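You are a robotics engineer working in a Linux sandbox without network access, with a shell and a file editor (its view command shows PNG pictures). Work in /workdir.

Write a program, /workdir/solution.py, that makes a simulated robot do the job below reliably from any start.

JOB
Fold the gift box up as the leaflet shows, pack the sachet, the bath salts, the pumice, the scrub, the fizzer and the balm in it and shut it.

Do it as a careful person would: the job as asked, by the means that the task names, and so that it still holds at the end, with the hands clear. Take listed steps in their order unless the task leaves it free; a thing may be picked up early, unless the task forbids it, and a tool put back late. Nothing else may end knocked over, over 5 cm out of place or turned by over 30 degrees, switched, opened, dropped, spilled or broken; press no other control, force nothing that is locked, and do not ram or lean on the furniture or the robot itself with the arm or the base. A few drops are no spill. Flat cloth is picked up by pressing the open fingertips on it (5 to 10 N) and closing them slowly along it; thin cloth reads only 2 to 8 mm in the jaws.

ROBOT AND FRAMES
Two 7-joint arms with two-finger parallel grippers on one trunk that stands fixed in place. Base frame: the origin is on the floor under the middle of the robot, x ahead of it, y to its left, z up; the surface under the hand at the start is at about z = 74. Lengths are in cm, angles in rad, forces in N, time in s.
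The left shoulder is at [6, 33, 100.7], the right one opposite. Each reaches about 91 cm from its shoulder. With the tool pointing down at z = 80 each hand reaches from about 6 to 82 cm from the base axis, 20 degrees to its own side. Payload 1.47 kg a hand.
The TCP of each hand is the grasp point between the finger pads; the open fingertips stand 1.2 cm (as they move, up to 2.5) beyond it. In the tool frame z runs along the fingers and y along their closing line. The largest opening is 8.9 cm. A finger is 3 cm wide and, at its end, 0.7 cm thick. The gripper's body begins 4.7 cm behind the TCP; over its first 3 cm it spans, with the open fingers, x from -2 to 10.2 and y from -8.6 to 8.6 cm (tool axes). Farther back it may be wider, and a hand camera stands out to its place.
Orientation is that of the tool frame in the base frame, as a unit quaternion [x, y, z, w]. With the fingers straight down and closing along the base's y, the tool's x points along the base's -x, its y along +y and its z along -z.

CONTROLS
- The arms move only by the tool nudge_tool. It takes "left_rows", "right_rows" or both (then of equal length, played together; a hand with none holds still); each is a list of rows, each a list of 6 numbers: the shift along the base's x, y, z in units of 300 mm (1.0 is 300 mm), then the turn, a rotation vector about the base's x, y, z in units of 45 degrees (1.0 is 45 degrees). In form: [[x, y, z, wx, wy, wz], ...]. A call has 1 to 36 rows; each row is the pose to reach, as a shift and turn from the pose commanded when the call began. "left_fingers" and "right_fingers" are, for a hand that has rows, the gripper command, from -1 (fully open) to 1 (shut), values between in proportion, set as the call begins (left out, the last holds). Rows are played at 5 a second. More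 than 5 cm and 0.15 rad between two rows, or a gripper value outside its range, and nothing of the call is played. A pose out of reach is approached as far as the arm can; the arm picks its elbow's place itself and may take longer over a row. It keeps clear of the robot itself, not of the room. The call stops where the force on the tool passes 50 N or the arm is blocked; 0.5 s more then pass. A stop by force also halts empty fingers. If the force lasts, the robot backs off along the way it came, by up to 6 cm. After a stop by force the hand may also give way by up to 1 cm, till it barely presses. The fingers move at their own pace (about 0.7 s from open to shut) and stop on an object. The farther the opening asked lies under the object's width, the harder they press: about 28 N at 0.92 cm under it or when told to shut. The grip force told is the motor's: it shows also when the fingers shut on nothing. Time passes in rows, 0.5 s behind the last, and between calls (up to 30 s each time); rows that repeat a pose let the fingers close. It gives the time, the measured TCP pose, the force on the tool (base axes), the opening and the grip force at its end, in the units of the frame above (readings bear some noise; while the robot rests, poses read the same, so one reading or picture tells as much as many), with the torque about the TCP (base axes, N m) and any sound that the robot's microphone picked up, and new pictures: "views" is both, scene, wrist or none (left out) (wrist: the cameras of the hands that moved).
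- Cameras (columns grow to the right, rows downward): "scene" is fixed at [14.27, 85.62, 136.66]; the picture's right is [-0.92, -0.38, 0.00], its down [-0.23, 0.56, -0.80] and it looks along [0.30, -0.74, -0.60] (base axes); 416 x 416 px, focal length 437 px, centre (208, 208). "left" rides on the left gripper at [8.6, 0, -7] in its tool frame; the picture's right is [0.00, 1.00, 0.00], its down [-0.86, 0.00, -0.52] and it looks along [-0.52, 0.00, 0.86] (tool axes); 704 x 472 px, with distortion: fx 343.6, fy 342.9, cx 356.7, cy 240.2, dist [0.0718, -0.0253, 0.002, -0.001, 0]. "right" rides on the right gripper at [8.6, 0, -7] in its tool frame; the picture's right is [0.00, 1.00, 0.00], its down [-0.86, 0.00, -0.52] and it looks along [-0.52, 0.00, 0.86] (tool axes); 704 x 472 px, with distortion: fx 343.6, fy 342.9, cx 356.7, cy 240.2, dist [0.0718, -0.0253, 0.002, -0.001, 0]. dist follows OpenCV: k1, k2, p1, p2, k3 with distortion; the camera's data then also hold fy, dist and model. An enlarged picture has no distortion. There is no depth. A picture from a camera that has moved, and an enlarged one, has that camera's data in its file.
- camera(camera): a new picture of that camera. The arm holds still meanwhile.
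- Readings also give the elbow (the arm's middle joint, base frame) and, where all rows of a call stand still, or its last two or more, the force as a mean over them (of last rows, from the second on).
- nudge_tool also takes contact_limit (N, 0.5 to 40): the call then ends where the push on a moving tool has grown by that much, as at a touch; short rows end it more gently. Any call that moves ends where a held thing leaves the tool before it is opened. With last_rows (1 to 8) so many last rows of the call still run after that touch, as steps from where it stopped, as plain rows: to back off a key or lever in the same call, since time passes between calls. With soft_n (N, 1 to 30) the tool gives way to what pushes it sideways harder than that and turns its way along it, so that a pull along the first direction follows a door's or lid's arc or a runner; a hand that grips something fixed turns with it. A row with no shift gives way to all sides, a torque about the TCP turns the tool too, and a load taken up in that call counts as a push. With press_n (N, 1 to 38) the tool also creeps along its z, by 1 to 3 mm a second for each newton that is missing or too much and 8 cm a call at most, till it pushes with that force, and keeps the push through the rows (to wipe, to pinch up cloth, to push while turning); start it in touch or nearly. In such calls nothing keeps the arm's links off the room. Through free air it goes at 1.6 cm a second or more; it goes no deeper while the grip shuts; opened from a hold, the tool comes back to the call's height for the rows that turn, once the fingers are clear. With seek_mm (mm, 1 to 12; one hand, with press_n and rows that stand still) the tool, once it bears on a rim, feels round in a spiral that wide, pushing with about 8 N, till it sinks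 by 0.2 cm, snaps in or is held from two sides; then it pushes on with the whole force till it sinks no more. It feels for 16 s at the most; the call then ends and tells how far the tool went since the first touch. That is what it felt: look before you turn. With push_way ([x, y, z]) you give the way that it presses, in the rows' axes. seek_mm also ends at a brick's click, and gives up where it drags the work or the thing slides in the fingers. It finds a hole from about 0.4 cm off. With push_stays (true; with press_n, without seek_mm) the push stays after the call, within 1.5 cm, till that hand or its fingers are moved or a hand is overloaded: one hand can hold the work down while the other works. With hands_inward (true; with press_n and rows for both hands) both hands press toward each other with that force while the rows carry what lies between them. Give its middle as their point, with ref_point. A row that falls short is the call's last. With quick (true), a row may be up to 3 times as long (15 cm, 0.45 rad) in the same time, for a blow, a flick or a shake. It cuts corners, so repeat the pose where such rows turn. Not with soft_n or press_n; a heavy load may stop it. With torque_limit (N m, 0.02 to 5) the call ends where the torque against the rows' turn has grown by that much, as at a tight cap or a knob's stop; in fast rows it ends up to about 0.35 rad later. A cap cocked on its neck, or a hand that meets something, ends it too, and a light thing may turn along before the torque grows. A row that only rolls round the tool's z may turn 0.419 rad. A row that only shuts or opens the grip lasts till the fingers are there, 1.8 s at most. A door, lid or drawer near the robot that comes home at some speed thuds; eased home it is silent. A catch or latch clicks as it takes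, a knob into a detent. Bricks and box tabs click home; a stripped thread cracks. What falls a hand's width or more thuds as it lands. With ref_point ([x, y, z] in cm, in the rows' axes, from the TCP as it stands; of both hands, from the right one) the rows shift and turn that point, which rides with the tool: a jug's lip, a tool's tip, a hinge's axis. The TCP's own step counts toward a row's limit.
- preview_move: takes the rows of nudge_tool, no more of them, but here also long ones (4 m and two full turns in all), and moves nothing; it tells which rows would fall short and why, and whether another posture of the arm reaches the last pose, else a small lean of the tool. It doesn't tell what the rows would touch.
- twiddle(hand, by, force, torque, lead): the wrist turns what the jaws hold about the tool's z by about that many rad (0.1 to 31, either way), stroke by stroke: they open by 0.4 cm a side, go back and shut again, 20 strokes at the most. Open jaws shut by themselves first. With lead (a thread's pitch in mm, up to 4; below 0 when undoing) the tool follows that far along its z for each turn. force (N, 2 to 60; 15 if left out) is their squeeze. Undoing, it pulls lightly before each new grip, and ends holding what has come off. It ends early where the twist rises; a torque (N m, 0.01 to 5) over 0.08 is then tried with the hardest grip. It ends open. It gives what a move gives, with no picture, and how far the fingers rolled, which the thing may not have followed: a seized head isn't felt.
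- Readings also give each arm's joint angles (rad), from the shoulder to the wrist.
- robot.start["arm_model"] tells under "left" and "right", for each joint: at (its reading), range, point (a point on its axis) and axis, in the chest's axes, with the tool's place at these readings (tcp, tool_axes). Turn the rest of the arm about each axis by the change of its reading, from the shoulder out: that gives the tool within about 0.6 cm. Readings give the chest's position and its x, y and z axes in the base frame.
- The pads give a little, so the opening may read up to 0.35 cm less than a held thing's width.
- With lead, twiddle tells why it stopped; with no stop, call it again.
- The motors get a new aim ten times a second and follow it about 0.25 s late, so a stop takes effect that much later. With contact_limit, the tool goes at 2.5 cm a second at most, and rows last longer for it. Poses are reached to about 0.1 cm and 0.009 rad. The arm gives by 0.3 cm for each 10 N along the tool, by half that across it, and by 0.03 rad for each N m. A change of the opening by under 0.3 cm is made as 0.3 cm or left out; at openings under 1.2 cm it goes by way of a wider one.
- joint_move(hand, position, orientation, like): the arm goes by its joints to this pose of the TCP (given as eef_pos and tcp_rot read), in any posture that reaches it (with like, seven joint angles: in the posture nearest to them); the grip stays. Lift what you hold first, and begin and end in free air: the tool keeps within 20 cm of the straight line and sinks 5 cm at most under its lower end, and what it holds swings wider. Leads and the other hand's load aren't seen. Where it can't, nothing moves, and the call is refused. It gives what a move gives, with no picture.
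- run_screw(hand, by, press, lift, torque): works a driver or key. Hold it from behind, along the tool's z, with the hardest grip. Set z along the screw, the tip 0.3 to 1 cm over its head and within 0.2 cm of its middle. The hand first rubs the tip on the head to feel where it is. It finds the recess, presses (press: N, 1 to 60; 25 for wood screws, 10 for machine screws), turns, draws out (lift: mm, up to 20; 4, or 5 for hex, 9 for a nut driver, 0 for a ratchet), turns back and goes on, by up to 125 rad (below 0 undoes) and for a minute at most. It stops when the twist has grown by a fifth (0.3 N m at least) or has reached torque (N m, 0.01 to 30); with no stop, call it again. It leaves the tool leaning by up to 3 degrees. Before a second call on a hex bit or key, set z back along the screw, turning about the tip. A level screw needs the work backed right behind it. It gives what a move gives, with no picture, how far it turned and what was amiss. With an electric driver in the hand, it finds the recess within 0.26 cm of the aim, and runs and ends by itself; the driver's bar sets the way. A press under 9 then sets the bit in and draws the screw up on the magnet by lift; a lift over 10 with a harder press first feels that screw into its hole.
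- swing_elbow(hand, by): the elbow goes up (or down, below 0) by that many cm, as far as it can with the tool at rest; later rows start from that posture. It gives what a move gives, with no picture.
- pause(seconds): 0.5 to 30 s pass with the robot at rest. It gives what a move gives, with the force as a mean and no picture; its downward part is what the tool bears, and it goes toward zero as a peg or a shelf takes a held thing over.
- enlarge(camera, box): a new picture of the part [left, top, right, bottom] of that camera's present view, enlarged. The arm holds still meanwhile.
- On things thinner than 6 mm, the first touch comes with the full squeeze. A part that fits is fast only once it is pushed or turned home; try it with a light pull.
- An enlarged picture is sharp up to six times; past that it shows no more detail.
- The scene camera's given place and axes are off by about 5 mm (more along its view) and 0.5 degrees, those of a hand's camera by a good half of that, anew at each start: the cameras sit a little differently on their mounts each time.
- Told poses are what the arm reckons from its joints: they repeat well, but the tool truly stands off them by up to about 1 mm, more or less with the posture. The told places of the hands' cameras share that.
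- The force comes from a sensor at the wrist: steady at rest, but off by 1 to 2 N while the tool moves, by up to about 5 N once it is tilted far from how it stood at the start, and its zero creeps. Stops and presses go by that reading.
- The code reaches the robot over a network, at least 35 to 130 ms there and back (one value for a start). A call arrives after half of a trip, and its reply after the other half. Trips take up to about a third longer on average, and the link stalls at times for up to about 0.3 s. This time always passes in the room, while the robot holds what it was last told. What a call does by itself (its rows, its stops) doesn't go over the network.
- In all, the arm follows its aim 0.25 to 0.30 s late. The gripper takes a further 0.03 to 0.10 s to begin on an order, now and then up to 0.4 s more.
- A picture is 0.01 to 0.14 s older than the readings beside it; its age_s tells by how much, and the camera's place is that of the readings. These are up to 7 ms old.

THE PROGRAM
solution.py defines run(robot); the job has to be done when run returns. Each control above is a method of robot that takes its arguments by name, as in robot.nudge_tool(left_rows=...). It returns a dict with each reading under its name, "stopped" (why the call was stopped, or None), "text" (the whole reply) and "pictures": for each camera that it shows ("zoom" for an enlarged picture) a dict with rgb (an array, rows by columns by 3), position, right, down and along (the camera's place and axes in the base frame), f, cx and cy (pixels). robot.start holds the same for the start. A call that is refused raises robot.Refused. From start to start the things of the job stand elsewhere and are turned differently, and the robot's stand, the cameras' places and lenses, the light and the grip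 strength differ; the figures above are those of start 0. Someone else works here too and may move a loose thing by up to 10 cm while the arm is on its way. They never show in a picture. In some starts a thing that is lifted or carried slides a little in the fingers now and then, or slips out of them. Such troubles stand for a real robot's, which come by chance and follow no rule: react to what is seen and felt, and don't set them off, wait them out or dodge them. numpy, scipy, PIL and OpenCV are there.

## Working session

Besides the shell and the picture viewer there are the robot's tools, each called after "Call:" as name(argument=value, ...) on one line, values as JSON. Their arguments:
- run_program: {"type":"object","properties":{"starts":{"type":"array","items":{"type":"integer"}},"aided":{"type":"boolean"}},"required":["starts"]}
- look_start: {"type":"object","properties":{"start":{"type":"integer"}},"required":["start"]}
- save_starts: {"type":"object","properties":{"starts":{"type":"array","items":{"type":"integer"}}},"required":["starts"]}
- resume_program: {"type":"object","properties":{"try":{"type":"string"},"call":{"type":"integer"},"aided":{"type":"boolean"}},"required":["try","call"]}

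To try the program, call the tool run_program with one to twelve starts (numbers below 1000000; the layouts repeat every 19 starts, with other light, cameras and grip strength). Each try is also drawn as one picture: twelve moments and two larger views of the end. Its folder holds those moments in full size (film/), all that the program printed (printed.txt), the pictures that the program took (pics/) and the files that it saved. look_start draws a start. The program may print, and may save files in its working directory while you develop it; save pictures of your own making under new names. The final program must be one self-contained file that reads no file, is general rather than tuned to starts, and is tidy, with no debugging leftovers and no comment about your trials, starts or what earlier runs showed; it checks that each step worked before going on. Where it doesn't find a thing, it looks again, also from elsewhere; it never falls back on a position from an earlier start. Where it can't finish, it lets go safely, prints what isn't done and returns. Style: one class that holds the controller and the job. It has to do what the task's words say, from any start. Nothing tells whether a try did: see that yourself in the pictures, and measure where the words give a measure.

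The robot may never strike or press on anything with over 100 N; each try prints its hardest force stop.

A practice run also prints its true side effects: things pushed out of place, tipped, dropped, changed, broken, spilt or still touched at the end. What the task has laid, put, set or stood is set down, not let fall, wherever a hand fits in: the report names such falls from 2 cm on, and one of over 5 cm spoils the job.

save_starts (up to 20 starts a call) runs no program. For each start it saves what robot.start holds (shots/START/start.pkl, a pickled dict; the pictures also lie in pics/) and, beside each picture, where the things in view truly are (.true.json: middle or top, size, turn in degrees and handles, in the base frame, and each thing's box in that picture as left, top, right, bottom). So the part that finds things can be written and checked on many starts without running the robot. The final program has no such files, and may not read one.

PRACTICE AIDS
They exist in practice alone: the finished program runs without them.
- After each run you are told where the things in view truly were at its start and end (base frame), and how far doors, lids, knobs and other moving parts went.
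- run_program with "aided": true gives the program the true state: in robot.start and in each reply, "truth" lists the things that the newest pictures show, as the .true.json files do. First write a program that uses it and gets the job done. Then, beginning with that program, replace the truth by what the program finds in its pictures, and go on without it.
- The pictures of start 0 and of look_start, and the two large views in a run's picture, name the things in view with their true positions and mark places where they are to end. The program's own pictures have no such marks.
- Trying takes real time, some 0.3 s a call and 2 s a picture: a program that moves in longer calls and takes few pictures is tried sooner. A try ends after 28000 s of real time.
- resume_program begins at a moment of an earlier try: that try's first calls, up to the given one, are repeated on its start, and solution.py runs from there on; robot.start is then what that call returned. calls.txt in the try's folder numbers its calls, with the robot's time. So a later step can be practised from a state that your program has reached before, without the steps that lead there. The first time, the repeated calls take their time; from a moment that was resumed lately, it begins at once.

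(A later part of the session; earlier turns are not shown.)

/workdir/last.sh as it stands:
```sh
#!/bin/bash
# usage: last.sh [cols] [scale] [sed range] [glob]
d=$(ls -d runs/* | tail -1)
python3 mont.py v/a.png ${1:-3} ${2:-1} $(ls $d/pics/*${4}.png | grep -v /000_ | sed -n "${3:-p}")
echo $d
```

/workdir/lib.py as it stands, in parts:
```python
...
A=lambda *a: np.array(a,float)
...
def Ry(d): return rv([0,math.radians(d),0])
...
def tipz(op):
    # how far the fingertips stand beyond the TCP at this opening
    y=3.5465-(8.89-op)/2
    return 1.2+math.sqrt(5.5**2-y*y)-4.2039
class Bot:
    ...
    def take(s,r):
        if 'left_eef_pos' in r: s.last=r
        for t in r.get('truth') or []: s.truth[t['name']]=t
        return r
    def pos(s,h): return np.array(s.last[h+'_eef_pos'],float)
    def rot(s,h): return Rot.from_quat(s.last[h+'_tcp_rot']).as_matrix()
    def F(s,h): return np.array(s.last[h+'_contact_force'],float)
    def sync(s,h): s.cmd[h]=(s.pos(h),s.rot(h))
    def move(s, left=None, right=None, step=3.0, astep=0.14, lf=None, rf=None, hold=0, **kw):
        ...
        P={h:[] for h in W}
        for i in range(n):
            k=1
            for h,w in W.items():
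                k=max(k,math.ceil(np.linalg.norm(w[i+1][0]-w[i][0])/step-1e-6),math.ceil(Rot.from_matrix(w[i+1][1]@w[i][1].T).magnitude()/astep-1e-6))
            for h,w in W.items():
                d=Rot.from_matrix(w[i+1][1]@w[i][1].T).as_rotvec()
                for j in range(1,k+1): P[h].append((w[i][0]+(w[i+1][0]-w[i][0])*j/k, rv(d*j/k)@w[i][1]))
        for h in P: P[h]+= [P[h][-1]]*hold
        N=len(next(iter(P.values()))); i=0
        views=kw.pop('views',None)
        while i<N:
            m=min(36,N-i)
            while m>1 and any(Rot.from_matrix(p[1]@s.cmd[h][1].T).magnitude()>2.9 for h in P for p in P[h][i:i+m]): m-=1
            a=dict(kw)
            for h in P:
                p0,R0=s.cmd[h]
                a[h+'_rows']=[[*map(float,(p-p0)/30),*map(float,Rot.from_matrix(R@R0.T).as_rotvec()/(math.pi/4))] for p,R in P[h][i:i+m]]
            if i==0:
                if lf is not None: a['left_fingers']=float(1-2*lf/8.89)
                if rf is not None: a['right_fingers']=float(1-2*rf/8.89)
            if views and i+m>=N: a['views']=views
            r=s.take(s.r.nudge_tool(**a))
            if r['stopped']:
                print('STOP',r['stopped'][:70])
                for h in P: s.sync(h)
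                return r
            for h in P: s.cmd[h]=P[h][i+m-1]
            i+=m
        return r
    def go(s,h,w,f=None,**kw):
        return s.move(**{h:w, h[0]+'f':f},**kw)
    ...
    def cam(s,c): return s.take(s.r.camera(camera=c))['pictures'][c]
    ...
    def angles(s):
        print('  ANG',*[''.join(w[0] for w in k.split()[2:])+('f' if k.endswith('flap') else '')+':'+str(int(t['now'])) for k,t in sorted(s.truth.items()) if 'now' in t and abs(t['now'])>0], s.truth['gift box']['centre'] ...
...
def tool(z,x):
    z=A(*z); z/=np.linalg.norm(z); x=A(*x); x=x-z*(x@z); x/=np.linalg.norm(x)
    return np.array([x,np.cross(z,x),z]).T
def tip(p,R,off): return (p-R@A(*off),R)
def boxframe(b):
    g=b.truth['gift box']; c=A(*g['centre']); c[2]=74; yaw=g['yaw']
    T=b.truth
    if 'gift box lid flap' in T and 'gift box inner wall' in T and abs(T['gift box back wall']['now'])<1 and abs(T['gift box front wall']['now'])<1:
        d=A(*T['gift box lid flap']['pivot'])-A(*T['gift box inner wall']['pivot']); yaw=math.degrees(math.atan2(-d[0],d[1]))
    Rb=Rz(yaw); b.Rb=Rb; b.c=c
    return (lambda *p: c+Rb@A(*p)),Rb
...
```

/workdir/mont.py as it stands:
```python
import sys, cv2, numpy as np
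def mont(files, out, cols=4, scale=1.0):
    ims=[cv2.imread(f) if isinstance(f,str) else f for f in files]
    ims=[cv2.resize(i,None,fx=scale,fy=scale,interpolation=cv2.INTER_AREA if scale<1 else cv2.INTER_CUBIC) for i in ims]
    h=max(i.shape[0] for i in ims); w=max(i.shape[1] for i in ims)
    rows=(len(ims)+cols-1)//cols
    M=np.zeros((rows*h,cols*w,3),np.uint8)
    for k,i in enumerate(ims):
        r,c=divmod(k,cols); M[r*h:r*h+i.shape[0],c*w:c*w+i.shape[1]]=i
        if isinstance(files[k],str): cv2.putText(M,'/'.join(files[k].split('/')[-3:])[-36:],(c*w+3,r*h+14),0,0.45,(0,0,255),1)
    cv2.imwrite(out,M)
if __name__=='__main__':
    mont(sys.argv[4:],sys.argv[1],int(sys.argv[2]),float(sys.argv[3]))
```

Call:
run_program(starts=[18], aided=true)

```text
start 18: the program ran to its end; ended at 83 s after 60 calls; force stops 0; side effects: none; picture: runs/016_start18/film.png
truly, at the start (base frame, cm): gift box middle [42.1, 22.1, 74.1], turned 5.0 degrees; sachet middle [61.7, -12.1, 75.6], turned -85.0 degrees; gift box inside top [42.1, 22.3, 74.3], turned 5.0 degrees; bath salts middle [44.2, -20.8, 75.7], turned -94.0 degrees; pumice middle [52.9, -12.0, 75.5], turned -89.0 degrees; scrub middle [44.1, -12.2, 75.6], turned -97.0 degrees; fizzer middle [61.8, -20.8, 75.6], turned -89.0 degrees; balm middle [53.0, -20.8, 75.4], turned -79.0 degrees; gift box front wall middle [43.1, 11.6, 74.1], turned to -0.0 degrees (shut 90.0, open 0.0); gift box wall top middle [43.3, 8.9, 74.1], turned to -0.0 degrees (shut 90.0, open 0.0); gift box left side middle [30.1, 21.0, 74.1], turned to 0.0 degrees (shut 90.0, open 0.0); gift box right side middle [54.1, 23.2, 74.1], turned to 0.0 degrees (shut 90.0, open 0.0); gift box inner wall middle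 [43.6, 6.2, 74.1], turned to 0.0 degrees (shut 90.0, open 0.0); gift box back wall middle [41.1, 32.7, 74.1], turned to -0.0 degrees (shut 90.0, open 0.0); gift box left front ear middle [31.1, 10.3, 74.1], turned to -0.0 degrees (shut 90.0, open 0.0); gift box right front ear middle [55.1, 12.5, 74.1], turned to -0.0 degrees (shut 90.0, open 0.0)
truly, at the end (base frame, cm): gift box middle [42.7, 22.0, 74.2], turned 3.0 degrees; gift box inside top [42.7, 22.1, 74.3], turned 3.0 degrees; gift box left side middle [30.8, 21.4, 75.0], turned to 20.5 degrees (shut 90.0, open 0.0); gift box left back ear middle [30.3, 31.9, 75.0], turned to 0.0 degrees (shut 90.0, open 0.0); gift box left front ear middle [31.3, 10.6, 75.0], turned to 0.0 degrees (shut 90.0, open 0.0); gift box back wall middle [42.1, 32.5, 74.2], turned to 0.0 degrees (shut 90.0, open 0.0); gift box front wall middle [43.2, 11.4, 74.2], turned to 0.0 degrees (shut 90.0, open 0.0); gift box right front ear middle [55.3, 11.8, 74.2], turned to 0.1 degrees (shut 90.0, open 0.0); gift box right side middle [54.7, 22.6, 74.2], turned to 0.1 degrees (shut 90.0, open 0.0); gift box wall top middle [43.3, 8.7, 74.2], turned to -0.0 degrees (shut 90.0, open 0.0); gift box inner wall middle [43.5, 6.0, 74.2], turned to -0.0 degrees (shut 90.0, open 0.0); gift box left lid wing middle [30.6, 42.3, 74.2], turned to 0.0 degrees (shut 90.0, open 0.0); gift box right back ear middle [54.2, 33.1, 74.2], turned to 0.1 degrees (shut 90.0, open 0.0); gift box lid middle [41.6, 42.6, 74.1], turned to -0.0 degrees (shut 90.0, open 0.0); gift box leaflet middle [69.8, 26.0, 87.3], turned -90.0 degrees; gift box right lid wing middle [52.7, 43.4, 74.2], turned to 0.0 degrees (shut 90.0, open 0.0)
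truly, parts that move: gift box front wall turns from 90 (shut) to 0 (open) degrees: -0 at the start, -0 to 0.1 on the way, 0 at the end; gift box wall top turns from 90 (shut) to 0 (open) degrees: -0 at the start, -0 to -0 on the way, -0 at the end; gift box left side turns from 90 (shut) to 0 (open) degrees: 0 at the start, 0 to 59.3 on the way, 20.5 at the end; gift box right side turns from 90 (shut) to 0 (open) degrees: 0 at the start, 0 to 0.1 on the way, 0.1 at the end; gift box inner wall turns from 90 (shut) to 0 (open) degrees: 0 at the start, 0 to 0 on the way, -0 at the end; gift box back wall turns from 90 (shut) to 0 (open) degrees: -0 at the start, -0 to -0 on the way, 0 at the end; gift box left front ear turns from 90 (shut) to 0 (open) degrees: -0 at the start, -0 to -0 on the way, 0 at the end; gift box right front ear turns from 90 (shut) to 0 (open) degrees: -0 at the start, -0 to 0.1 on the way, 0.1 at the end
72  1.08  0.58 -1.72] 0.0 -> [0.785, 0.616, 0.035, 1.723, 1.056, 0.564, -1.7] None
low [-15.06  -0.06   0.03] [-0.9  0.7  5.1] 8.93 18.9
edge [-14.2    0.     0.03] [-8.7 -1.7  5.8] 8.93 21.1
60 [-11.52   0.18   4.14] [-11.6   6.1  11.4] 8.93 24.5
  ANG ls:59 [42.9, 22.8, 74.1] 5.0 0
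90 [-10.01  -0.08   1.71] [0.  0.2 0.3] 8.88 26.8
  ANG fw:0 ls:24 rfe:0 rs:0 [44.3, 22.9, 74.1] 4.0 0
  ANG fw:0 ls:11 rfe:0 rs:0 [44.3, 22.9, 74.1] 4.0 0
  ANG fw:0 ls:20 rfe:0 rs:0 [44.3, 22.9, 74.1] 4.0 0
90 | l [-9.66 -0.07  1.51] e0.08 F[0.  0.  0.1] o0.0 | r [ 3.89 -5.55 10.59] e3.13 F[ 1.9  0.4 -0.1] o0.0
[-0.02, 0.02, -0.01]
  ANG ls:20 rfe:0 rs:0 [43.1, 22.0, 74.1] 3.0 0
65 | l [-10.12  -0.07   1.44] e0.34 F[0.5 0.3 0.9] o0.0 | r [ 3.9  -5.55 10.59] e3.13 F[1.8 0.2 0. ] o0.0
[-0.04, 0.11, -0.02]
  ANG ls:20 rfe:0 rs:0 [43.1, 22.0, 74.1] 3.0 0
  ANG ls:19 rfe:0 rs:0 [42.7, 21.9, 74.1] 3.0 0
105 | l [-9.28 -0.08  1.68] e0.32 F[-0.1 -0.3 -0.6] o0.0 | r [ 3.9  -5.56 10.59] e3.13 F[ 2.   0.  -0.4] o0.0
[0.05, 0.03, -0.02]
  ANG ls:20 rfe:0 rs:0 [42.7, 22.0, 74.2] 3.0 0
80 | l [-9.82 -0.05  1.66] e0.37 F[0.2 0.2 0.2] o0.0 | r [ 3.89 -5.55 10.59] e3.13 F[ 2.  -0.2 -0.2] o0.0
[-0.02, 0.01, 0.0]
  ANG ls:20 rfe:0 rs:0 [42.7, 22.0, 74.2] 3.0 0
  ANG ls:20 rfe:0 rs:0 [42.7, 22.0, 74.2] 3.0 0
115 | l [-9.01 -0.06  1.68] e0.38 F[ 0.1 -0.2 -0.7] o0.0 | r [ 3.91 -5.56 10.59] e3.13 F[ 2.1  0.1 -0.3] o0.0
[0.01, 0.06, -0.01]
  ANG ls:20 rfe:0 rs:0 [42.7, 22.0, 74.2] 3.0 0
90 | l [-9.59 -0.1   1.72] e0.39 F[ 0.3  0.1 -0.2] o0.0 | r [ 3.89 -5.55 10.59] e3.13 F[ 2.1 -0.1 -0.4] o0.0
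[-0.02, 0.02, 0.0]
  ANG ls:20 rfe:0 rs:0 [42.7, 22.0, 74.2] 3.0 0
  ANG ls:20 rfe:0 rs:0 [42.7, 22.0, 74.2] 3.0 0
125 | l [-8.79 -0.07  1.54] e0.35 F[-0.3 -0.4 -1. ] o0.0 | r [ 3.9  -5.54 10.6 ] e3.12 F[ 2.  -0.3  0.1] o0.0
[0.02, 0.01, -0.02]
  ANG ls:20 rfe:0 rs:0 [42.7, 22.0, 74.2] 3.0 0
100 | l [-9.38 -0.05  1.75] e0.37 F[ 0.1 -0.2 -0.4] o0.0 | r [ 3.89 -5.55 10.59] e3.13 F[ 1.9 -0.5 -0.2] o0.0
[0.03, 0.02, -0.01]
  ANG ls:20 rfe:0 rs:0 [42.7, 22.0, 74.2] 3.0 0
  ANG ls:20 rfe:0 rs:0 [42.7, 22.0, 74.2] 3.0 0
135 | l [-8.58 -0.01  1.44] e0.36 F[-0.3 -0.7 -1. ] o0.0 | r [ 3.9  -5.56 10.6 ] e3.12 F[ 2.4 -0.3 -0. ] o0.0
[0.07, 0.11, -0.1]
  ANG ls:20 rfe:0 rs:0 [42.7, 22.0, 74.2] 3.0 0
110 | l [-9.1   0.01  1.68] e0.38 F[ 0.2 -0.2 -0.7] o0.0 | r [ 3.9  -5.56 10.59] e3.13 F[ 2.4 -0.1 -0.2] o0.0
[0.04, 0.08, -0.03]
  ANG ls:20 rfe:0 rs:0 [42.7, 22.0, 74.2] 3.0 0
  ANG ls:20 rfe:0 rs:0 [42.7, 22.0, 74.2] 3.0 0
```

```bash
cd /workdir; ./last.sh 2 0.8 1,6p
```

```text
runs/016_start18
```

View /workdir/v/a.png

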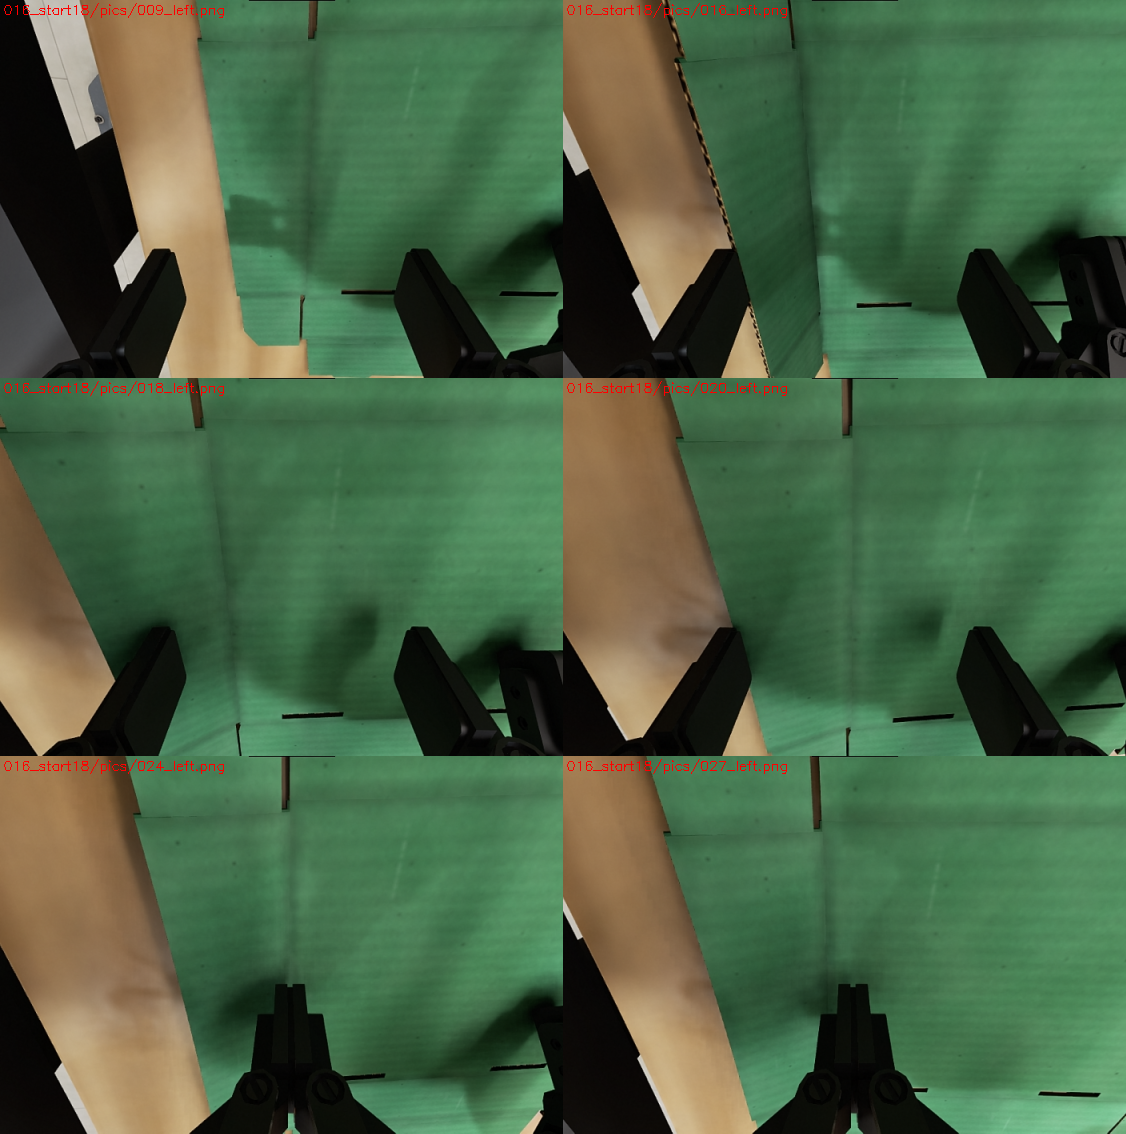

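```bash
cd /workdir; cat runs/016_start18/calls.txt | cut -c1-110 | sed -n 1,20p; cat > e6.py <<'EOF'
def run(robot):
    b=Bot(robot); b.cam('left'); B,Rb=boxframe(b)
    P=(0,-4.44,1.2)
    def pp(): return Rb.T@(b.pos('left')+b.rot('left')@A(*P)-b.c)
    def rep(t): print(t,pp(),(Rb.T@A(*b.last.get('left_mean force',b.F('left')))).round(1),b.last['left_opening'],b.last['time_s'])
    Rl=Rb@Ry(-3)@tool((0,0,-1),(0,1,0))
    b.go('left',[tip(B(-13.5,0,4.0),Rl,P),tip(B(-15,0,3.5),Rl,P)],hold=1); b.cam('left'); b.angles(); B,Rb=boxframe(b)
    a0=b.truth['gift box left side']['now']
    Rl=Rb@Ry(-15)@tool((0,0,-1),(0,1,0))
    W=[tip(B(-15,0,0.6),Rl,P)]
    d=4.8*math.sin(math.radians(a0))-0.6
    for a in np.linspace(a0,90,8):
        c=math.cos(math.radians(a)); s=math.sin(math.radians(a))
        lean=15*(90-a)/(90-a0)
        W.append(tip(B(-9.65-4.82*c-0.15*s+0.3,0,0.15+4.82*s-0.15*c),Rb@Ry(-lean)@tool((0,0,-1),(0,1,0)),(0,-4.44,1.2-d)))
    for w in W:
        b.go('left',w,hold=1); rep('arc')
    b.cam('left'); b.angles(); B,Rb=boxframe(b)
    Rl=Rb@tool((0,0,-1),(0,1,0))
    def at(a,op): 
        R=Rb@Ry(a-90)@Rb.T
        return (B(-9.65,0,0.15)+R@A(0,0,1.3+tipz(op)),R@Rl)
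    b.go('left',at(75,8.89),hold=1); b.cam('left'); b.angles()
    b.go('left',at(75,0),hold=1)
    b.go('left',at(75,0),f=0,hold=4); b.cam('left'); b.angles()
    b.sync('right')
    b.go('right',(b.pos('right')+A(0,0,8)-b.rot('right')[:,2]*10,b.rot('right')))
    for a in (90,105,115,125,135):
        b.go('left',[at(k,0) for k in range(75,a+1,5)],hold=3); b.rep(a); print(b.last['left_moment']); b.cam('left'); b.angles()
        b.go('left',[at(k,0) for k in range(a,a-26,-5)],hold=3); b.rep(a-25); print(b.last['left_moment'])
        b.go('left',at(a-25,0),f=4,hold=3); b.cam('left'); b.angles()
        b.go('left',at(a-25,0),f=0,hold=3)
        b.go('left',at(75,0))
EOF
cat lib.py e6.py > solution.py
```

```text
1 1.4 s nudge_tool
2 7.6 s joint_move
3 9.9 s joint_move
4 11.3 s nudge_tool
5 13.7 s nudge_tool
6 15.4 s nudge_tool
7 15.5 s camera
8 17.3 s nudge_tool
9 18.9 s nudge_tool
10 21.1 s nudge_tool
11 24.5 s nudge_tool
12 24.6 s camera
13 26.8 s nudge_tool
14 26.9 s camera
15 27.9 s nudge_tool
16 28.0 s camera
17 29.1 s nudge_tool
18 31.3 s nudge_tool
19 31.4 s camera
20 33.1 s nudge_tool
```

Call:
resume_program(try="016_start18", call=11, aided=true)

```text
start 18: the program ran to its end; ended at 96 s after 54 calls; force stops 0; side effects: gift box left side is still touched; picture: runs/017_start18/film.png
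truly, at the start (base frame, cm): gift box middle [42.1, 22.1, 74.1], turned 5.0 degrees; sachet middle [61.7, -12.1, 75.6], turned -85.0 degrees; gift box inside top [42.1, 22.3, 74.3], turned 5.0 degrees; bath salts middle [44.2, -20.8, 75.7], turned -94.0 degrees; pumice middle [52.9, -12.0, 75.5], turned -89.0 degrees; scrub middle [44.1, -12.2, 75.6], turned -97.0 degrees; fizzer middle [61.8, -20.8, 75.6], turned -89.0 degrees; balm middle [53.0, -20.8, 75.4], turned -79.0 degrees; gift box front wall middle [43.1, 11.6, 74.1], turned to -0.0 degrees (shut 90.0, open 0.0); gift box wall top middle [43.3, 8.9, 74.1], turned to -0.0 degrees (shut 90.0, open 0.0); gift box left side middle [30.1, 21.0, 74.1], turned to 0.0 degrees (shut 90.0, open 0.0); gift box right side middle [54.1, 23.2, 74.1], turned to 0.0 degrees (shut 90.0, open 0.0); gift box inner wall middle [43.6, 6.2, 74.1], turned to 0.0 degrees (shut 90.0, open 0.0); gift box back wall middle [41.1, 32.7, 74.1], turned to -0.0 degrees (shut 90.0, open 0.0); gift box left front ear middle [31.1, 10.3, 74.1], turned to -0.0 degrees (shut 90.0, open 0.0); gift box right front ear middle [55.1, 12.5, 74.1], turned to -0.0 degrees (shut 90.0, open 0.0)
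truly, at the end (base frame, cm): gift box middle [44.1, 23.1, 74.1], turned 5.0 degrees; sachet middle [61.7, -12.1, 75.6], turned -85.0 degrees; gift box inside top [44.1, 23.3, 74.3], turned 5.0 degrees; bath salts middle [44.2, -20.8, 75.7], turned -94.0 degrees; pumice middle [52.9, -12.0, 75.5], turned -89.0 degrees; scrub middle [44.1, -12.2, 75.6], turned -97.0 degrees; balm middle [53.0, -20.8, 75.4], turned -79.0 degrees; gift box left side middle [34.0, 22.2, 76.5], turned to 78.1 degrees (shut 90.0, open 0.0); gift box left front ear middle [34.9, 11.5, 76.5], turned to -1.0 degrees (shut 90.0, open 0.0); gift box left back ear middle [32.9, 32.7, 76.5], turned to -1.1 degrees (shut 90.0, open 0.0); gift box front wall middle [45.1, 12.6, 74.2], turned to 0.0 degrees (shut 90.0, open 0.0); gift box back wall middle [43.1, 33.7, 74.2], turned to 0.0 degrees (shut 90.0, open 0.0); gift box wall top middle [45.3, 9.9, 74.2], turned to 0.0 degrees (shut 90.0, open 0.0); gift box inner wall middle [45.6, 7.2, 74.2], turned to 0.0 degrees (shut 90.0, open 0.0); gift box right front ear middle [57.1, 13.6, 74.2], turned to 0.2 degrees (shut 90.0, open 0.0); gift box right side middle [56.1, 24.3, 74.2], turned to 0.5 degrees (shut 90.0, open 0.0)
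truly, parts that move: gift box front wall turns from 90 (shut) to 0 (open) degrees: -0 at the start, -0 to 0.1 on the way, 0 at the end; gift box wall top turns from 90 (shut) to 0 (open) degrees: -0 at the start, -0 to -0 on the way, 0 at the end; gift box left side turns from 90 (shut) to 0 (open) degrees: 0 at the start, 0 to 138.6 on the way, 78.1 at the end; gift box right side turns from 90 (shut) to 0 (open) degrees: 0 at the start, 0 to 0.5 on the way, 0.5 at the end; gift box inner wall turns from 90 (shut) to 0 (open) degrees: 0 at the start, 0 to 0 on the way, 0 at the end; gift box back wall turns from 90 (shut) to 0 (open) degrees: -0 at the start, -0 to 0.4 on the way, 0 at the end; gift box left front ear turns from 90 (shut) to 0 (open) degrees: -0 at the start, -4.9 to -0 on the way, -1 at the end; gift box right front ear turns from 90 (shut) to 0 (open) degrees: -0 at the start, -0 to 0.3 on the way, 0.2 at the end
  ANG ls:27 [42.9, 22.8, 74.1] 5.0 0
arc [-14.39  -0.22   0.4 ] [0.3 0.1 1.1] 8.88 27.2
arc [-12.87  -0.19   0.35] [-3.6  1.3  1.4] 8.88 28.2
arc [-12.39  -0.21   1.04] [-1.7  0.9 -1.4] 8.88 29.2
arc [-11.98  -0.16   1.59] [-2.1 -0.4 -1.7] 8.88 30.3
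arc [-11.56  -0.18   2.07] [-3.9  0.7 -1.3] 8.88 31.3
arc [-10.96  -0.18   2.42] [-3.3  0.1 -1.7] 8.88 32.3
arc [-10.35  -0.2    2.77] [-2.8  0.9 -2. ] 8.88 33.3
arc [-9.81 -0.22  2.87] [-5.  -0.3 -1.4] 8.88 34.3
arc [-9.16 -0.23  3.01] [-5.1  0.2 -2.1] 8.88 35.3
  ANG ls:101 [42.9, 22.8, 74.1] 5.0 0
  ANG ls:50 [42.9, 22.8, 74.1] 5.0 0
  ANG ls:74 [43.0, 22.8, 74.1] 5.0 0
90 | l [-9.   -0.17  1.25] e0.62 F[-0.  -0.   0.2] o0.28 | r [ 3.83 -8.34 13.9 ] e2.94 F[ 1.8  0.  -0.2] o0.0
[0.02, -0.07, -0.01]
  ANG bw:0 fw:0 ls:87 [43.6, 23.0, 74.3] 5.0 1
65 | l [-9.49 -0.22  1.21] e0.89 F[0.2 0.4 0.9] o0.28 | r [ 3.81 -8.32 13.91] e2.93 F[ 2.2  0.  -0.1] o0.0
[-0.03, 0.04, -0.05]
  ANG fw:0 ls:50 rfe:0 [43.9, 23.1, 74.1] 6.0 0
105 | l [-8.57 -0.29  1.51] e0.97 F[-1.   0.1  4.1] o0.31 | r [ 3.81 -8.33 13.91] e2.93 F[ 2.  -0.1 -0.2] o0.0
[-0.26, -0.04, -0.02]
  ANG fw:0 ls:108 rfe:0 [43.6, 22.8, 74.2] 5.0 0
80 | l [-8.89 -0.21  1.57] e1.18 F[0.3 0.7 7.8] o0.28 | r [ 3.81 -8.33 13.88] e2.96 F[ 2.2  0.1 -0.4] o0.0
[-0.07, -0.05, -0.04]
  ANG ls:57 rfe:0 [44.3, 23.1, 74.2] 6.0 0
115 | l [-8.28 -0.3   1.67] e1.06 F[-2.  -0.   9.2] o0.31 | r [ 3.81 -8.33 13.89] e2.95 F[ 2.2 -0.1 -0.1] o0.0
[-0.18, 0.12, -0.05]
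  ANG ls:119 rfe:0 [43.4, 22.8, 74.1] 5.0 0
90 | l [-8.78 -0.32  1.89] e1.19 F[-3.   1.2 13. ] o0.28 | r [ 3.8  -8.33 13.89] e2.95 F[ 2.3 -0.2 -0.1] o0.0
[0.01, 0.15, -0.04]
  ANG ls:63 rfe:0 [44.2, 23.0, 74.2] 6.0 0
125 | l [-7.88 -0.3   1.67] e1.26 F[ 1.  -0.6 11. ] o0.31 | r [ 3.83 -8.35 13.89] e2.95 F[ 2.2 -0.1  0. ] o0.0
[-0.13, 0.17, -0.2]
  ANG ls:129 rfe:0 [43.4, 22.9, 74.1] 5.0 0
100 | l [-8.63 -0.31  2.06] e1.20 F[-4.7  1.9 17.3] o0.31 | r [ 3.8  -8.34 13.89] e2.95 F[ 2.1 -0.1 -0.3] o0.0
[-0.05, 0.41, -0.21]
  ANG ls:74 rfe:0 [44.0, 23.0, 74.2] 5.0 0
135 | l [-7.82 -0.25  1.45] e1.11 F[-0.3  0.5  9.4] o0.31 | r [ 3.82 -8.34 13.89] e2.95 F[ 1.8 -0.3 -0.4] o0.0
[-0.06, 0.07, -0.09]
  ANG lbe:-5 lfe:-4 ls:138 rfe:0 [43.3, 22.9, 74.1] 5.0 0
110 | l [-8.43 -0.26  1.93] e1.12 F[-3.6  0.7 15.1] o0.31 | r [ 3.8  -8.34 13.89] e2.95 F[ 1.9 -0.2 -0.5] o0.0
[-0.1, 0.45, -0.07]
  ANG lbe:-1 lfe:-1 ls:84 rfe:0 [43.9, 23.1, 74.2] 6.0 0
```

```bash
cd /workdir; cat > e7.py <<'EOF'
def run(robot):
    b=Bot(robot); b.cam('left'); B,Rb=boxframe(b)
    P=(0,-4.44,1.2)
    Rl=Rb@Ry(-3)@tool((0,0,-1),(0,1,0))
    b.go('left',[tip(B(-13.5,0,4.0),Rl,P),tip(B(-17,0,5.5),Rl,P),tip(B(-21,0,7),Rl,P)],hold=1); b.cam('left'); b.angles(); B,Rb=boxframe(b)
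    R0=Rb@tool((0,0,-1),(0,1,0))
    P=(0,0.6,2.42)
    def pp(): return Rb.T@(b.pos('left')+b.rot('left')@A(*P)-b.c)
    def rep(t): print(t,pp(),(Rb.T@A(*b.last.get('left_mean force',b.F('left')))).round(1),b.last['time_s'])
    def at(a,r=4.0,lean=0,gap=0):
        c=math.cos(math.radians(a)); s=math.sin(math.radians(a))
        return tip(B(-9.65-r*c-(0.15+gap)*s,0,0.15+r*s-(0.15+gap)*c),Rb@Ry(-lean)@Rb.T@R0,P)
    b.go('left',at(5,5.5,30),f=0,hold=2)
    b.go('left',[at(15,4,30)]+[at(a,3.6,max(0,min(30,100-a))) for a in range(20,101,10)],hold=2); rep(100)
    prev=100
    for top,wait in ((120,0),(120,20),(140,0),(155,0),(165,0),(175,0),(175,20)):
        b.go('left',[at(a,3.8) for a in range(100,top+1,5)],hold=3,); rep(top); b.cam('left'); b.angles()
        if wait: b.take(robot.pause(seconds=wait)); rep('wait')
        b.go('left',[at(a,3.8) for a in range(top,99,-10)]+[at(90,3.8,10),at(70,3.8,30),at(50,3.8,40)],hold=2); b.cam('left'); b.angles()
        b.go('left',[at(70,3.8,30),at(90,3.8,10),at(100,3.8)])
    b.go('left',[at(90,3.8,10),at(70,3.8,30),at(50,3.8,40)],hold=2)
    for i in range(3):
        b.take(robot.pause(seconds=20)); b.cam('left'); b.angles()
EOF
cat lib.py e7.py > solution.py
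```

```text
(no output)
```

Call:
resume_program(try="016_start18", call=11, aided=true)

```text
start 18: the program ran to its end; ended at 202 s after 49 calls; force stops 0; side effects: gift box is still touched; picture: runs/018_start18/film.png
truly, at the start (base frame, cm): gift box middle [42.1, 22.1, 74.1], turned 5.0 degrees; sachet middle [61.7, -12.1, 75.6], turned -85.0 degrees; gift box inside top [42.1, 22.3, 74.3], turned 5.0 degrees; bath salts middle [44.2, -20.8, 75.7], turned -94.0 degrees; pumice middle [52.9, -12.0, 75.5], turned -89.0 degrees; scrub middle [44.1, -12.2, 75.6], turned -97.0 degrees; fizzer middle [61.8, -20.8, 75.6], turned -89.0 degrees; balm middle [53.0, -20.8, 75.4], turned -79.0 degrees; gift box front wall middle [43.1, 11.6, 74.1], turned to -0.0 degrees (shut 90.0, open 0.0); gift box wall top middle [43.3, 8.9, 74.1], turned to -0.0 degrees (shut 90.0, open 0.0); gift box left side middle [30.1, 21.0, 74.1], turned to 0.0 degrees (shut 90.0, open 0.0); gift box right side middle [54.1, 23.2, 74.1], turned to 0.0 degrees (shut 90.0, open 0.0); gift box inner wall middle [43.6, 6.2, 74.1], turned to 0.0 degrees (shut 90.0, open 0.0); gift box back wall middle [41.1, 32.7, 74.1], turned to -0.0 degrees (shut 90.0, open 0.0); gift box left front ear middle [31.1, 10.3, 74.1], turned to -0.0 degrees (shut 90.0, open 0.0); gift box right front ear middle [55.1, 12.5, 74.1], turned to -0.0 degrees (shut 90.0, open 0.0)
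truly, at the end (base frame, cm): gift box middle [42.9, 22.9, 74.1], turned 5.0 degrees; sachet middle [61.7, -12.1, 75.6], turned -85.0 degrees; gift box inside top [42.9, 23.1, 74.3], turned 5.0 degrees; bath salts middle [44.2, -20.8, 75.7], turned -94.0 degrees; pumice middle [52.9, -12.0, 75.5], turned -89.0 degrees; scrub middle [44.1, -12.2, 75.6], turned -97.0 degrees; fizzer middle [61.8, -20.8, 75.6], turned -89.0 degrees; gift box left side middle [31.2, 21.9, 75.2], turned to 26.9 degrees (shut 90.0, open 0.0); gift box right side middle [55.0, 24.0, 74.2], turned to 0.0 degrees (shut 90.0, open 0.0); gift box front wall middle [43.9, 12.4, 74.2], turned to 0.0 degrees (shut 90.0, open 0.0); gift box right front ear middle [55.9, 13.3, 74.2], turned to 0.0 degrees (shut 90.0, open 0.0); gift box wall top middle [44.1, 9.7, 74.2], turned to -0.0 degrees (shut 90.0, open 0.0); gift box left front ear middle [32.1, 11.2, 75.2], turned to 0.0 degrees (shut 90.0, open 0.0); gift box left back ear middle [30.3, 32.4, 75.2], turned to 0.0 degrees (shut 90.0, open 0.0); gift box inner wall middle [44.3, 7.0, 74.2], turned to -0.0 degrees (shut 90.0, open 0.0); gift box back wall middle [42.0, 33.5, 74.1], turned to 0.0 degrees (shut 90.0, open 0.0)
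truly, parts that move: gift box front wall turns from 90 (shut) to 0 (open) degrees: -0 at the start, -0 to -0 on the way, 0 at the end; gift box wall top turns from 90 (shut) to 0 (open) degrees: -0 at the start, -0 to -0 on the way, -0 at the end; gift box left side turns from 90 (shut) to 0 (open) degrees: 0 at the start, 0 to 59.3 on the way, 26.9 at the end; gift box right side turns from 90 (shut) to 0 (open) degrees: 0 at the start, 0 to 0 on the way, 0 at the end; gift box inner wall turns from 90 (shut) to 0 (open) degrees: 0 at the start, 0 to 0 on the way, -0 at the end; gift box back wall turns from 90 (shut) to 0 (open) degrees: -0 at the start, -0 to -0 on the way, 0 at the end; gift box left front ear turns from 90 (shut) to 0 (open) degrees: -0 at the start, -0 to -0 on the way, 0 at the end; gift box right front ear turns from 90 (shut) to 0 (open) degrees: -0 at the start, -0 to -0 on the way, 0 at the end
  ANG ls:27 [42.9, 22.8, 74.1] 5.0 0
100 [-9.09 -0.19  7.31] [-0.1 -0.3 -0.5] 31.6
120 [-7.8  -0.21  7.03] [-0.2 -0.1 -0.3] 33.9
  ANG ls:27 [42.9, 22.8, 74.1] 5.0 0
  ANG ls:27 [42.9, 22.8, 74.1] 5.0 0
120 [-7.81 -0.2   7.14] [ 0.  -0.  -0.4] 41.3
  ANG ls:27 [42.9, 22.8, 74.1] 5.0 0
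wait [-7.81 -0.2   7.14] [ 0.1 -0.  -0.5] 62.0
  ANG ls:27 [42.9, 22.8, 74.1] 5.0 0
140 [-6.74 -0.23  6.35] [ 0.  -0.2 -0.5] 70.1
  ANG ls:27 [42.9, 22.8, 74.1] 5.0 0
  ANG ls:27 [42.9, 22.8, 74.1] 5.0 0
155 [-6.16 -0.21  5.54] [ 0.  -0.4 -0.4] 79.4
  ANG ls:27 [42.9, 22.8, 74.1] 5.0 0
  ANG ls:27 [42.9, 22.8, 74.1] 5.0 0
165 [-5.89 -0.15  4.88] [ 0.  -0.3 -0.6] 89.3
  ANG ls:27 [42.9, 22.8, 74.1] 5.0 0
  ANG ls:27 [42.9, 22.8, 74.1] 5.0 0
175 [-5.79 -0.23  4.2 ] [ 0.1 -0.3 -0.9] 99.8
  ANG ls:27 [42.9, 22.9, 74.1] 5.0 0
  ANG ls:27 [42.9, 22.9, 74.1] 5.0 0
175 [-5.8  -0.22  4.2 ] [-0.  -0.3 -0.9] 110.4
  ANG ls:27 [42.9, 22.9, 74.1] 5.0 0
wait [-5.8  -0.22  4.2 ] [-0.1 -0.2 -0.9] 131.1
  ANG ls:27 [42.9, 22.9, 74.1] 5.0 0
  ANG ls:27 [42.9, 22.9, 74.1] 5.0 0
  ANG ls:26 [42.9, 22.9, 74.1] 5.0 0
  ANG ls:26 [42.9, 22.9, 74.1] 5.0 0
```

```bash
cd /workdir; python3 - <<'EOF'
s=open('lib.py').read()
s=s.replace("""            for h in P: s.cmd[h]=P[h][i+m-1]
""","""            for h in P:
                s.cmd[h]=P[h][i+m-1]
                e=np.linalg.norm(s.pos(h)-s.cmd[h][0]); ea=Rot.from_matrix(s.rot(h)@s.cmd[h][1].T).magnitude(); f=np.linalg.norm(s.F(h))
                if 'press_n' not in a and (e>0.3+0.08*f or ea>0.03+0.006*f):
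                    print('SHORT',h,round(e,2),round(ea,2),r[h+'_joint angles'],[l for l in r['text'].split('\\n') if ':' not in l[:22]][:3]); s.sync(h)
""")
open('lib.py','w').write(s)
s=open('e7.py').read()
s=s.replace("b.go('left',at(5,5.5,30),f=0,hold=2)","b.go('left',tip(B(-15.5,0,0.4),R0,P),f=0,hold=2); print(b.last['text'])")
s=s.replace("b.go('left',[at(15,4,30)]+[at(a,3.6,max(0,min(30,100-a))) for a in range(20,101,10)],hold=2); rep(100)",
"b.go('left',[tip(B(-9.65-4.82*math.cos(a)-0.4,0,4.82*math.sin(a)-1.7),R0,P) for a in np.radians([27,35,43,50,60,70,80,90])]+[at(100,3.5)],hold=2); rep(100)")
s=s.replace("[at(90,3.8,10),at(70,3.8,30),at(50,3.8,40)]","[at(90,3.8),tip(B(-15,0,3),R0,P)]").replace("[at(70,3.8,30),at(90,3.8,10),at(100,3.8)]","[at(90,3.3),at(100,3.8)]")
s=s.replace("range(3)","range(1)").replace("tip(B(-21,0,7),Rl,P)","tip(B(-20,0,5.5),Rl,P)")
open('e7.py','w').write(s)
EOF
cat lib.py e7.py > solution.py
```

```text
(no output)
```

Call:
resume_program(try="016_start18", call=11, aided=true)

```text
start 18: the program ran to its end; ended at 147 s after 45 calls; force stops 0; side effects: gift box is still touched; picture: runs/019_start18/film.png
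truly, at the start (base frame, cm): gift box middle [42.1, 22.1, 74.1], turned 5.0 degrees; sachet middle [61.7, -12.1, 75.6], turned -85.0 degrees; gift box inside top [42.1, 22.3, 74.3], turned 5.0 degrees; bath salts middle [44.2, -20.8, 75.7], turned -94.0 degrees; pumice middle [52.9, -12.0, 75.5], turned -89.0 degrees; scrub middle [44.1, -12.2, 75.6], turned -97.0 degrees; fizzer middle [61.8, -20.8, 75.6], turned -89.0 degrees; balm middle [53.0, -20.8, 75.4], turned -79.0 degrees; gift box front wall middle [43.1, 11.6, 74.1], turned to -0.0 degrees (shut 90.0, open 0.0); gift box wall top middle [43.3, 8.9, 74.1], turned to -0.0 degrees (shut 90.0, open 0.0); gift box left side middle [30.1, 21.0, 74.1], turned to 0.0 degrees (shut 90.0, open 0.0); gift box right side middle [54.1, 23.2, 74.1], turned to 0.0 degrees (shut 90.0, open 0.0); gift box inner wall middle [43.6, 6.2, 74.1], turned to 0.0 degrees (shut 90.0, open 0.0); gift box back wall middle [41.1, 32.7, 74.1], turned to -0.0 degrees (shut 90.0, open 0.0); gift box left front ear middle [31.1, 10.3, 74.1], turned to -0.0 degrees (shut 90.0, open 0.0); gift box right front ear middle [55.1, 12.5, 74.1], turned to -0.0 degrees (shut 90.0, open 0.0)
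truly, at the end (base frame, cm): gift box middle [43.3, 22.9, 74.1], turned 4.0 degrees; sachet middle [61.7, -12.1, 75.6], turned -85.0 degrees; gift box inside top [43.3, 23.1, 74.3], turned 4.0 degrees; bath salts middle [44.2, -20.8, 75.7], turned -94.0 degrees; pumice middle [52.9, -12.0, 75.5], turned -89.0 degrees; scrub middle [44.1, -12.2, 75.6], turned -97.0 degrees; gift box left side middle [34.0, 22.2, 76.6], turned to 96.1 degrees (shut 90.0, open 0.0); gift box right side middle [55.4, 23.8, 74.2], turned to 0.0 degrees (shut 90.0, open 0.0); gift box front wall middle [44.1, 12.4, 74.2], turned to 0.0 degrees (shut 90.0, open 0.0); gift box left front ear middle [32.7, 12.2, 76.8], turned to -44.6 degrees (shut 90.0, open 0.0); gift box right front ear middle [56.2, 13.1, 74.2], turned to 0.0 degrees (shut 90.0, open 0.0); gift box left back ear middle [31.3, 31.8, 76.7], turned to -44.6 degrees (shut 90.0, open 0.0); gift box wall top middle [44.3, 9.6, 74.2], turned to -0.0 degrees (shut 90.0, open 0.0); gift box inner wall middle [44.6, 7.0, 74.2], turned to -0.0 degrees (shut 90.0, open 0.0); gift box back wall middle [42.5, 33.5, 74.1], turned to 0.0 degrees (shut 90.0, open 0.0); gift box right back ear middle [54.5, 34.3, 74.2], turned to 0.0 degrees (shut 90.0, open 0.0)
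truly, parts that move: gift box front wall turns from 90 (shut) to 0 (open) degrees: -0 at the start, -0 to 0.1 on the way, 0 at the end; gift box wall top turns from 90 (shut) to 0 (open) degrees: -0 at the start, -0 to -0 on the way, -0 at the end; gift box left side turns from 90 (shut) to 0 (open) degrees: 0 at the start, 0 to 160.6 on the way, 96.1 at the end; gift box right side turns from 90 (shut) to 0 (open) degrees: 0 at the start, 0 to 0 on the way, 0 at the end; gift box inner wall turns from 90 (shut) to 0 (open) degrees: 0 at the start, 0 to 0 on the way, -0 at the end; gift box back wall turns from 90 (shut) to 0 (open) degrees: -0 at the start, -0 to -0 on the way, 0 at the end; gift box left front ear turns from 90 (shut) to 0 (open) degrees: -0 at the start, -77.9 to -0 on the way, -44.6 at the end; gift box right front ear turns from 90 (shut) to 0 (open) degrees: -0 at the start, -0 to -0 on the way, 0 at the end
SHORT left 0.67 0.03 [0.435, -0.527, 0.106, 3.067, 0.019, 0.531, 2.182] ['right_still pressing with: 35', "left joints allow a turn about the tool's z of: [6.109, -1.222]"]
  ANG ls:27 [42.9, 22.8, 74.1] 5.0 0
time_s: 27.7
left_eef_pos: [26.78, 21.4, 76.79]
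left_tcp_rot: [0.678, 0.735, -0.001, -0.002]
left_contact_force: [0.3, -0.3, 0.2]
left_mean force: [0.72, -0.07, 0.25]
left_moment: [0.03, 0.04, -0.01]
left_opening: 0.0
left_gripper_force: 16.9
left_joint angles: [0.454, -0.307, 0.072, 3.06, 0.061, 0.393, 2.121]
left_elbow: [2.39, 34.38, 130.22]
right_eef_pos: [47.94, 20.45, 77.03]
right_tcp_rot: [0.628, 0.692, 0.249, -0.254]
right_contact_force: [-0.1, -4.7, 34.1]
right_mean force: [-0.1, -4.64, 34.0]
right_still pressing with: 35
right_moment: [0.04, 0.35, 0.26]
right_opening: 0.0
right_gripper_force: 22.8
right_joint angles: [0.717, 0.778, 0.14, 1.663, 1.187, 0.454, -1.909]
right_elbow: [23.8, -16.52, 117.9]
left joints allow a turn about the tool's z of: [5.934, -1.222]
chest position: [-0.06, -0.04, 100.71]
chest axes: [[1.0, 0.0, 0.0006], [0.0, 1.0, 0.0003], [-0.0006, -0.0003, 1.0]]
100 [-9.47  0.09  3.51] [-3.9 -0.6 -1.5] 30.5
120 [-8.09  0.06  3.45] [-3.6 -0.3  0.2] 32.8
  ANG fw:0 ls:116 [43.3, 22.9, 74.1] 4.0 0
  ANG fw:0 ls:60 [43.3, 22.9, 74.1] 4.0 0
120 [-8.02 -0.01  3.58] [-2.6 -0.3  1. ] 38.6
  ANG fw:0 ls:116 [43.3, 22.9, 74.1] 4.0 0
wait [-8.03  0.01  3.58] [-1.8  0.2  1.2] 59.3
  ANG fw:0 ls:68 [43.3, 22.9, 74.1] 4.0 0
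140 [-6.93 -0.02  2.83] [-1.3 -1.1  2.6] 65.8
  ANG fw:0 ls:133 [43.3, 22.9, 74.1] 4.0 0
  ANG fw:0 ls:74 [43.3, 22.9, 74.1] 4.0 0
155 [-6.36 -0.06  2.28] [-6.5  0.2 10.8] 73.4
  ANG lbe:-18 lfe:-18 ls:143 [43.3, 22.9, 74.1] 4.0 0
  ANG lbe:-5 lfe:-5 ls:80 [43.3, 22.9, 74.1] 4.0 0
165 [-6.1  -0.04  1.84] [-9.1  1.4 18.5] 81.7
  ANG lbe:-42 lfe:-42 ls:150 [43.3, 22.9, 74.1] 4.0 0
  ANG lbe:-22 lfe:-22 ls:85 [43.3, 22.9, 74.1] 4.0 0
175 [-5.88 -0.03  1.31] [-7.2  2.7 19. ] 90.5
  ANG lbe:-76 lfe:-76 ls:160 [43.3, 22.9, 74.1] 4.0 0
  ANG lbe:-37 lfe:-37 ls:90 [43.3, 22.9, 74.1] 4.0 0
175 [-5.92 -0.03  1.29] [-7.6  2.4 18.4] 99.6
  ANG lbe:-77 lfe:-77 ls:160 [43.3, 22.9, 74.1] 4.0 0
wait [-5.89 -0.04  1.29] [-7.2  2.4 18.1] 120.2
  ANG lbe:-44 lfe:-44 ls:96 [43.3, 22.9, 74.1] 4.0 0
  ANG lbe:-44 lfe:-44 ls:96 [43.3, 22.9, 74.1] 4.0 0
```

```bash
cd /workdir; head -c 2500 $(ls -d runs/* | tail -1)/printed.txt
```

```text
SHORT left 0.67 0.03 [0.435, -0.527, 0.106, 3.067, 0.019, 0.531, 2.182] ['right_still pressing with: 35', "left joints allow a turn about the tool's z of: [6.109, -1.222]"]
  ANG ls:27 [42.9, 22.8, 74.1] 5.0 0
time_s: 27.7
left_eef_pos: [26.78, 21.4, 76.79]
left_tcp_rot: [0.678, 0.735, -0.001, -0.002]
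left_contact_force: [0.3, -0.3, 0.2]
left_mean force: [0.72, -0.07, 0.25]
left_moment: [0.03, 0.04, -0.01]
left_opening: 0.0
left_gripper_force: 16.9
left_joint angles: [0.454, -0.307, 0.072, 3.06, 0.061, 0.393, 2.121]
left_elbow: [2.39, 34.38, 130.22]
right_eef_pos: [47.94, 20.45, 77.03]
right_tcp_rot: [0.628, 0.692, 0.249, -0.254]
right_contact_force: [-0.1, -4.7, 34.1]
right_mean force: [-0.1, -4.64, 34.0]
right_still pressing with: 35
right_moment: [0.04, 0.35, 0.26]
right_opening: 0.0
right_gripper_force: 22.8
right_joint angles: [0.717, 0.778, 0.14, 1.663, 1.187, 0.454, -1.909]
right_elbow: [23.8, -16.52, 117.9]
left joints allow a turn about the tool's z of: [5.934, -1.222]
chest position: [-0.06, -0.04, 100.71]
chest axes: [[1.0, 0.0, 0.0006], [0.0, 1.0, 0.0003], [-0.0006, -0.0003, 1.0]]
100 [-9.47  0.09  3.51] [-3.9 -0.6 -1.5] 30.5
120 [-8.09  0.06  3.45] [-3.6 -0.3  0.2] 32.8
  ANG fw:0 ls:116 [43.3, 22.9, 74.1] 4.0 0
  ANG fw:0 ls:60 [43.3, 22.9, 74.1] 4.0 0
120 [-8.02 -0.01  3.58] [-2.6 -0.3  1. ] 38.6
  ANG fw:0 ls:116 [43.3, 22.9, 74.1] 4.0 0
wait [-8.03  0.01  3.58] [-1.8  0.2  1.2] 59.3
  ANG fw:0 ls:68 [43.3, 22.9, 74.1] 4.0 0
140 [-6.93 -0.02  2.83] [-1.3 -1.1  2.6] 65.8
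  ANG fw:0 ls:133 [43.3, 22.9, 74.1] 4.0 0
  ANG fw:0 ls:74 [43.3, 22.9, 74.1] 4.0 0
155 [-6.36 -0.06  2.28] [-6.5  0.2 10.8] 73.4
  ANG lbe:-18 lfe:-18 ls:143 [43.3, 22.9, 74.1] 4.0 0
  ANG lbe:-5 lfe:-5 ls:80 [43.3, 22.9, 74.1] 4.0 0
165 [-6.1  -0.04  1.84] [-9.1  1.4 18.5] 81.7
  ANG lbe:-42 lfe:-42 ls:150 [43.3, 22.9, 74.1] 4.0 0
  ANG lbe:-22 lfe:-22 ls:85 [43.3, 22.9, 74.1] 4.0 0
175 [-5.88 -0.03  1.31] [-7.2  2.7 19. ] 90.5
  ANG lbe:-76 lfe:-76 ls:160 [43.3, 22.9, 74.1] 4.0 0
  ANG lbe:-37 lfe:-37 ls:90 [43.3, 22.9, 74.1] 4.0 0
175 [-5.92 -0.03  1.29] [-7.6  2.4 18.4] 99.6
  ANG lbe:-77 lfe:-77 ls:160 [43.3, 22.9, 74.1] 4.0 0
wait [-5.89 -0.04  1.29] [-7.2  2.4 18.1] 120.2
  ANG lbe:-44 lfe:-44 ls:96 [43.3, 22.9, 74.1] 4.0 0
  ANG lbe:-44 lfe:-44 ls:96 [43.3, 22.9, 74.1] 4.0 0
```

```bash
cd /workdir; python3 - <<'EOF'
s=open('lib.py').read()
s=s.replace(""",[l for l in r['text'].split('\\n') if ':' not in l[:22]][:3])""",")")
open('lib.py','w').write(s)
s=open('e7.py').read()
s=s.replace("; print(b.last['text'])","")
s=s.replace("((120,0),(120,20),(140,0),(155,0),(165,0),(175,0),(175,20))","((140,0),(140,5),(140,10),(140,30),(140,60),(140,120))")
s=s.replace("if wait: b.take(robot.pause(seconds=wait)); rep('wait')","while wait>0: b.take(robot.pause(seconds=min(30,wait))); wait-=30")
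s=s.replace("rep(top); b.cam('left'); b.angles()","rep(top)")
s=s.replace("range(1)","range(3)")
open('e7.py','w').write(s)
EOF
cat lib.py e7.py > solution.py
```

```text
(no output)
```

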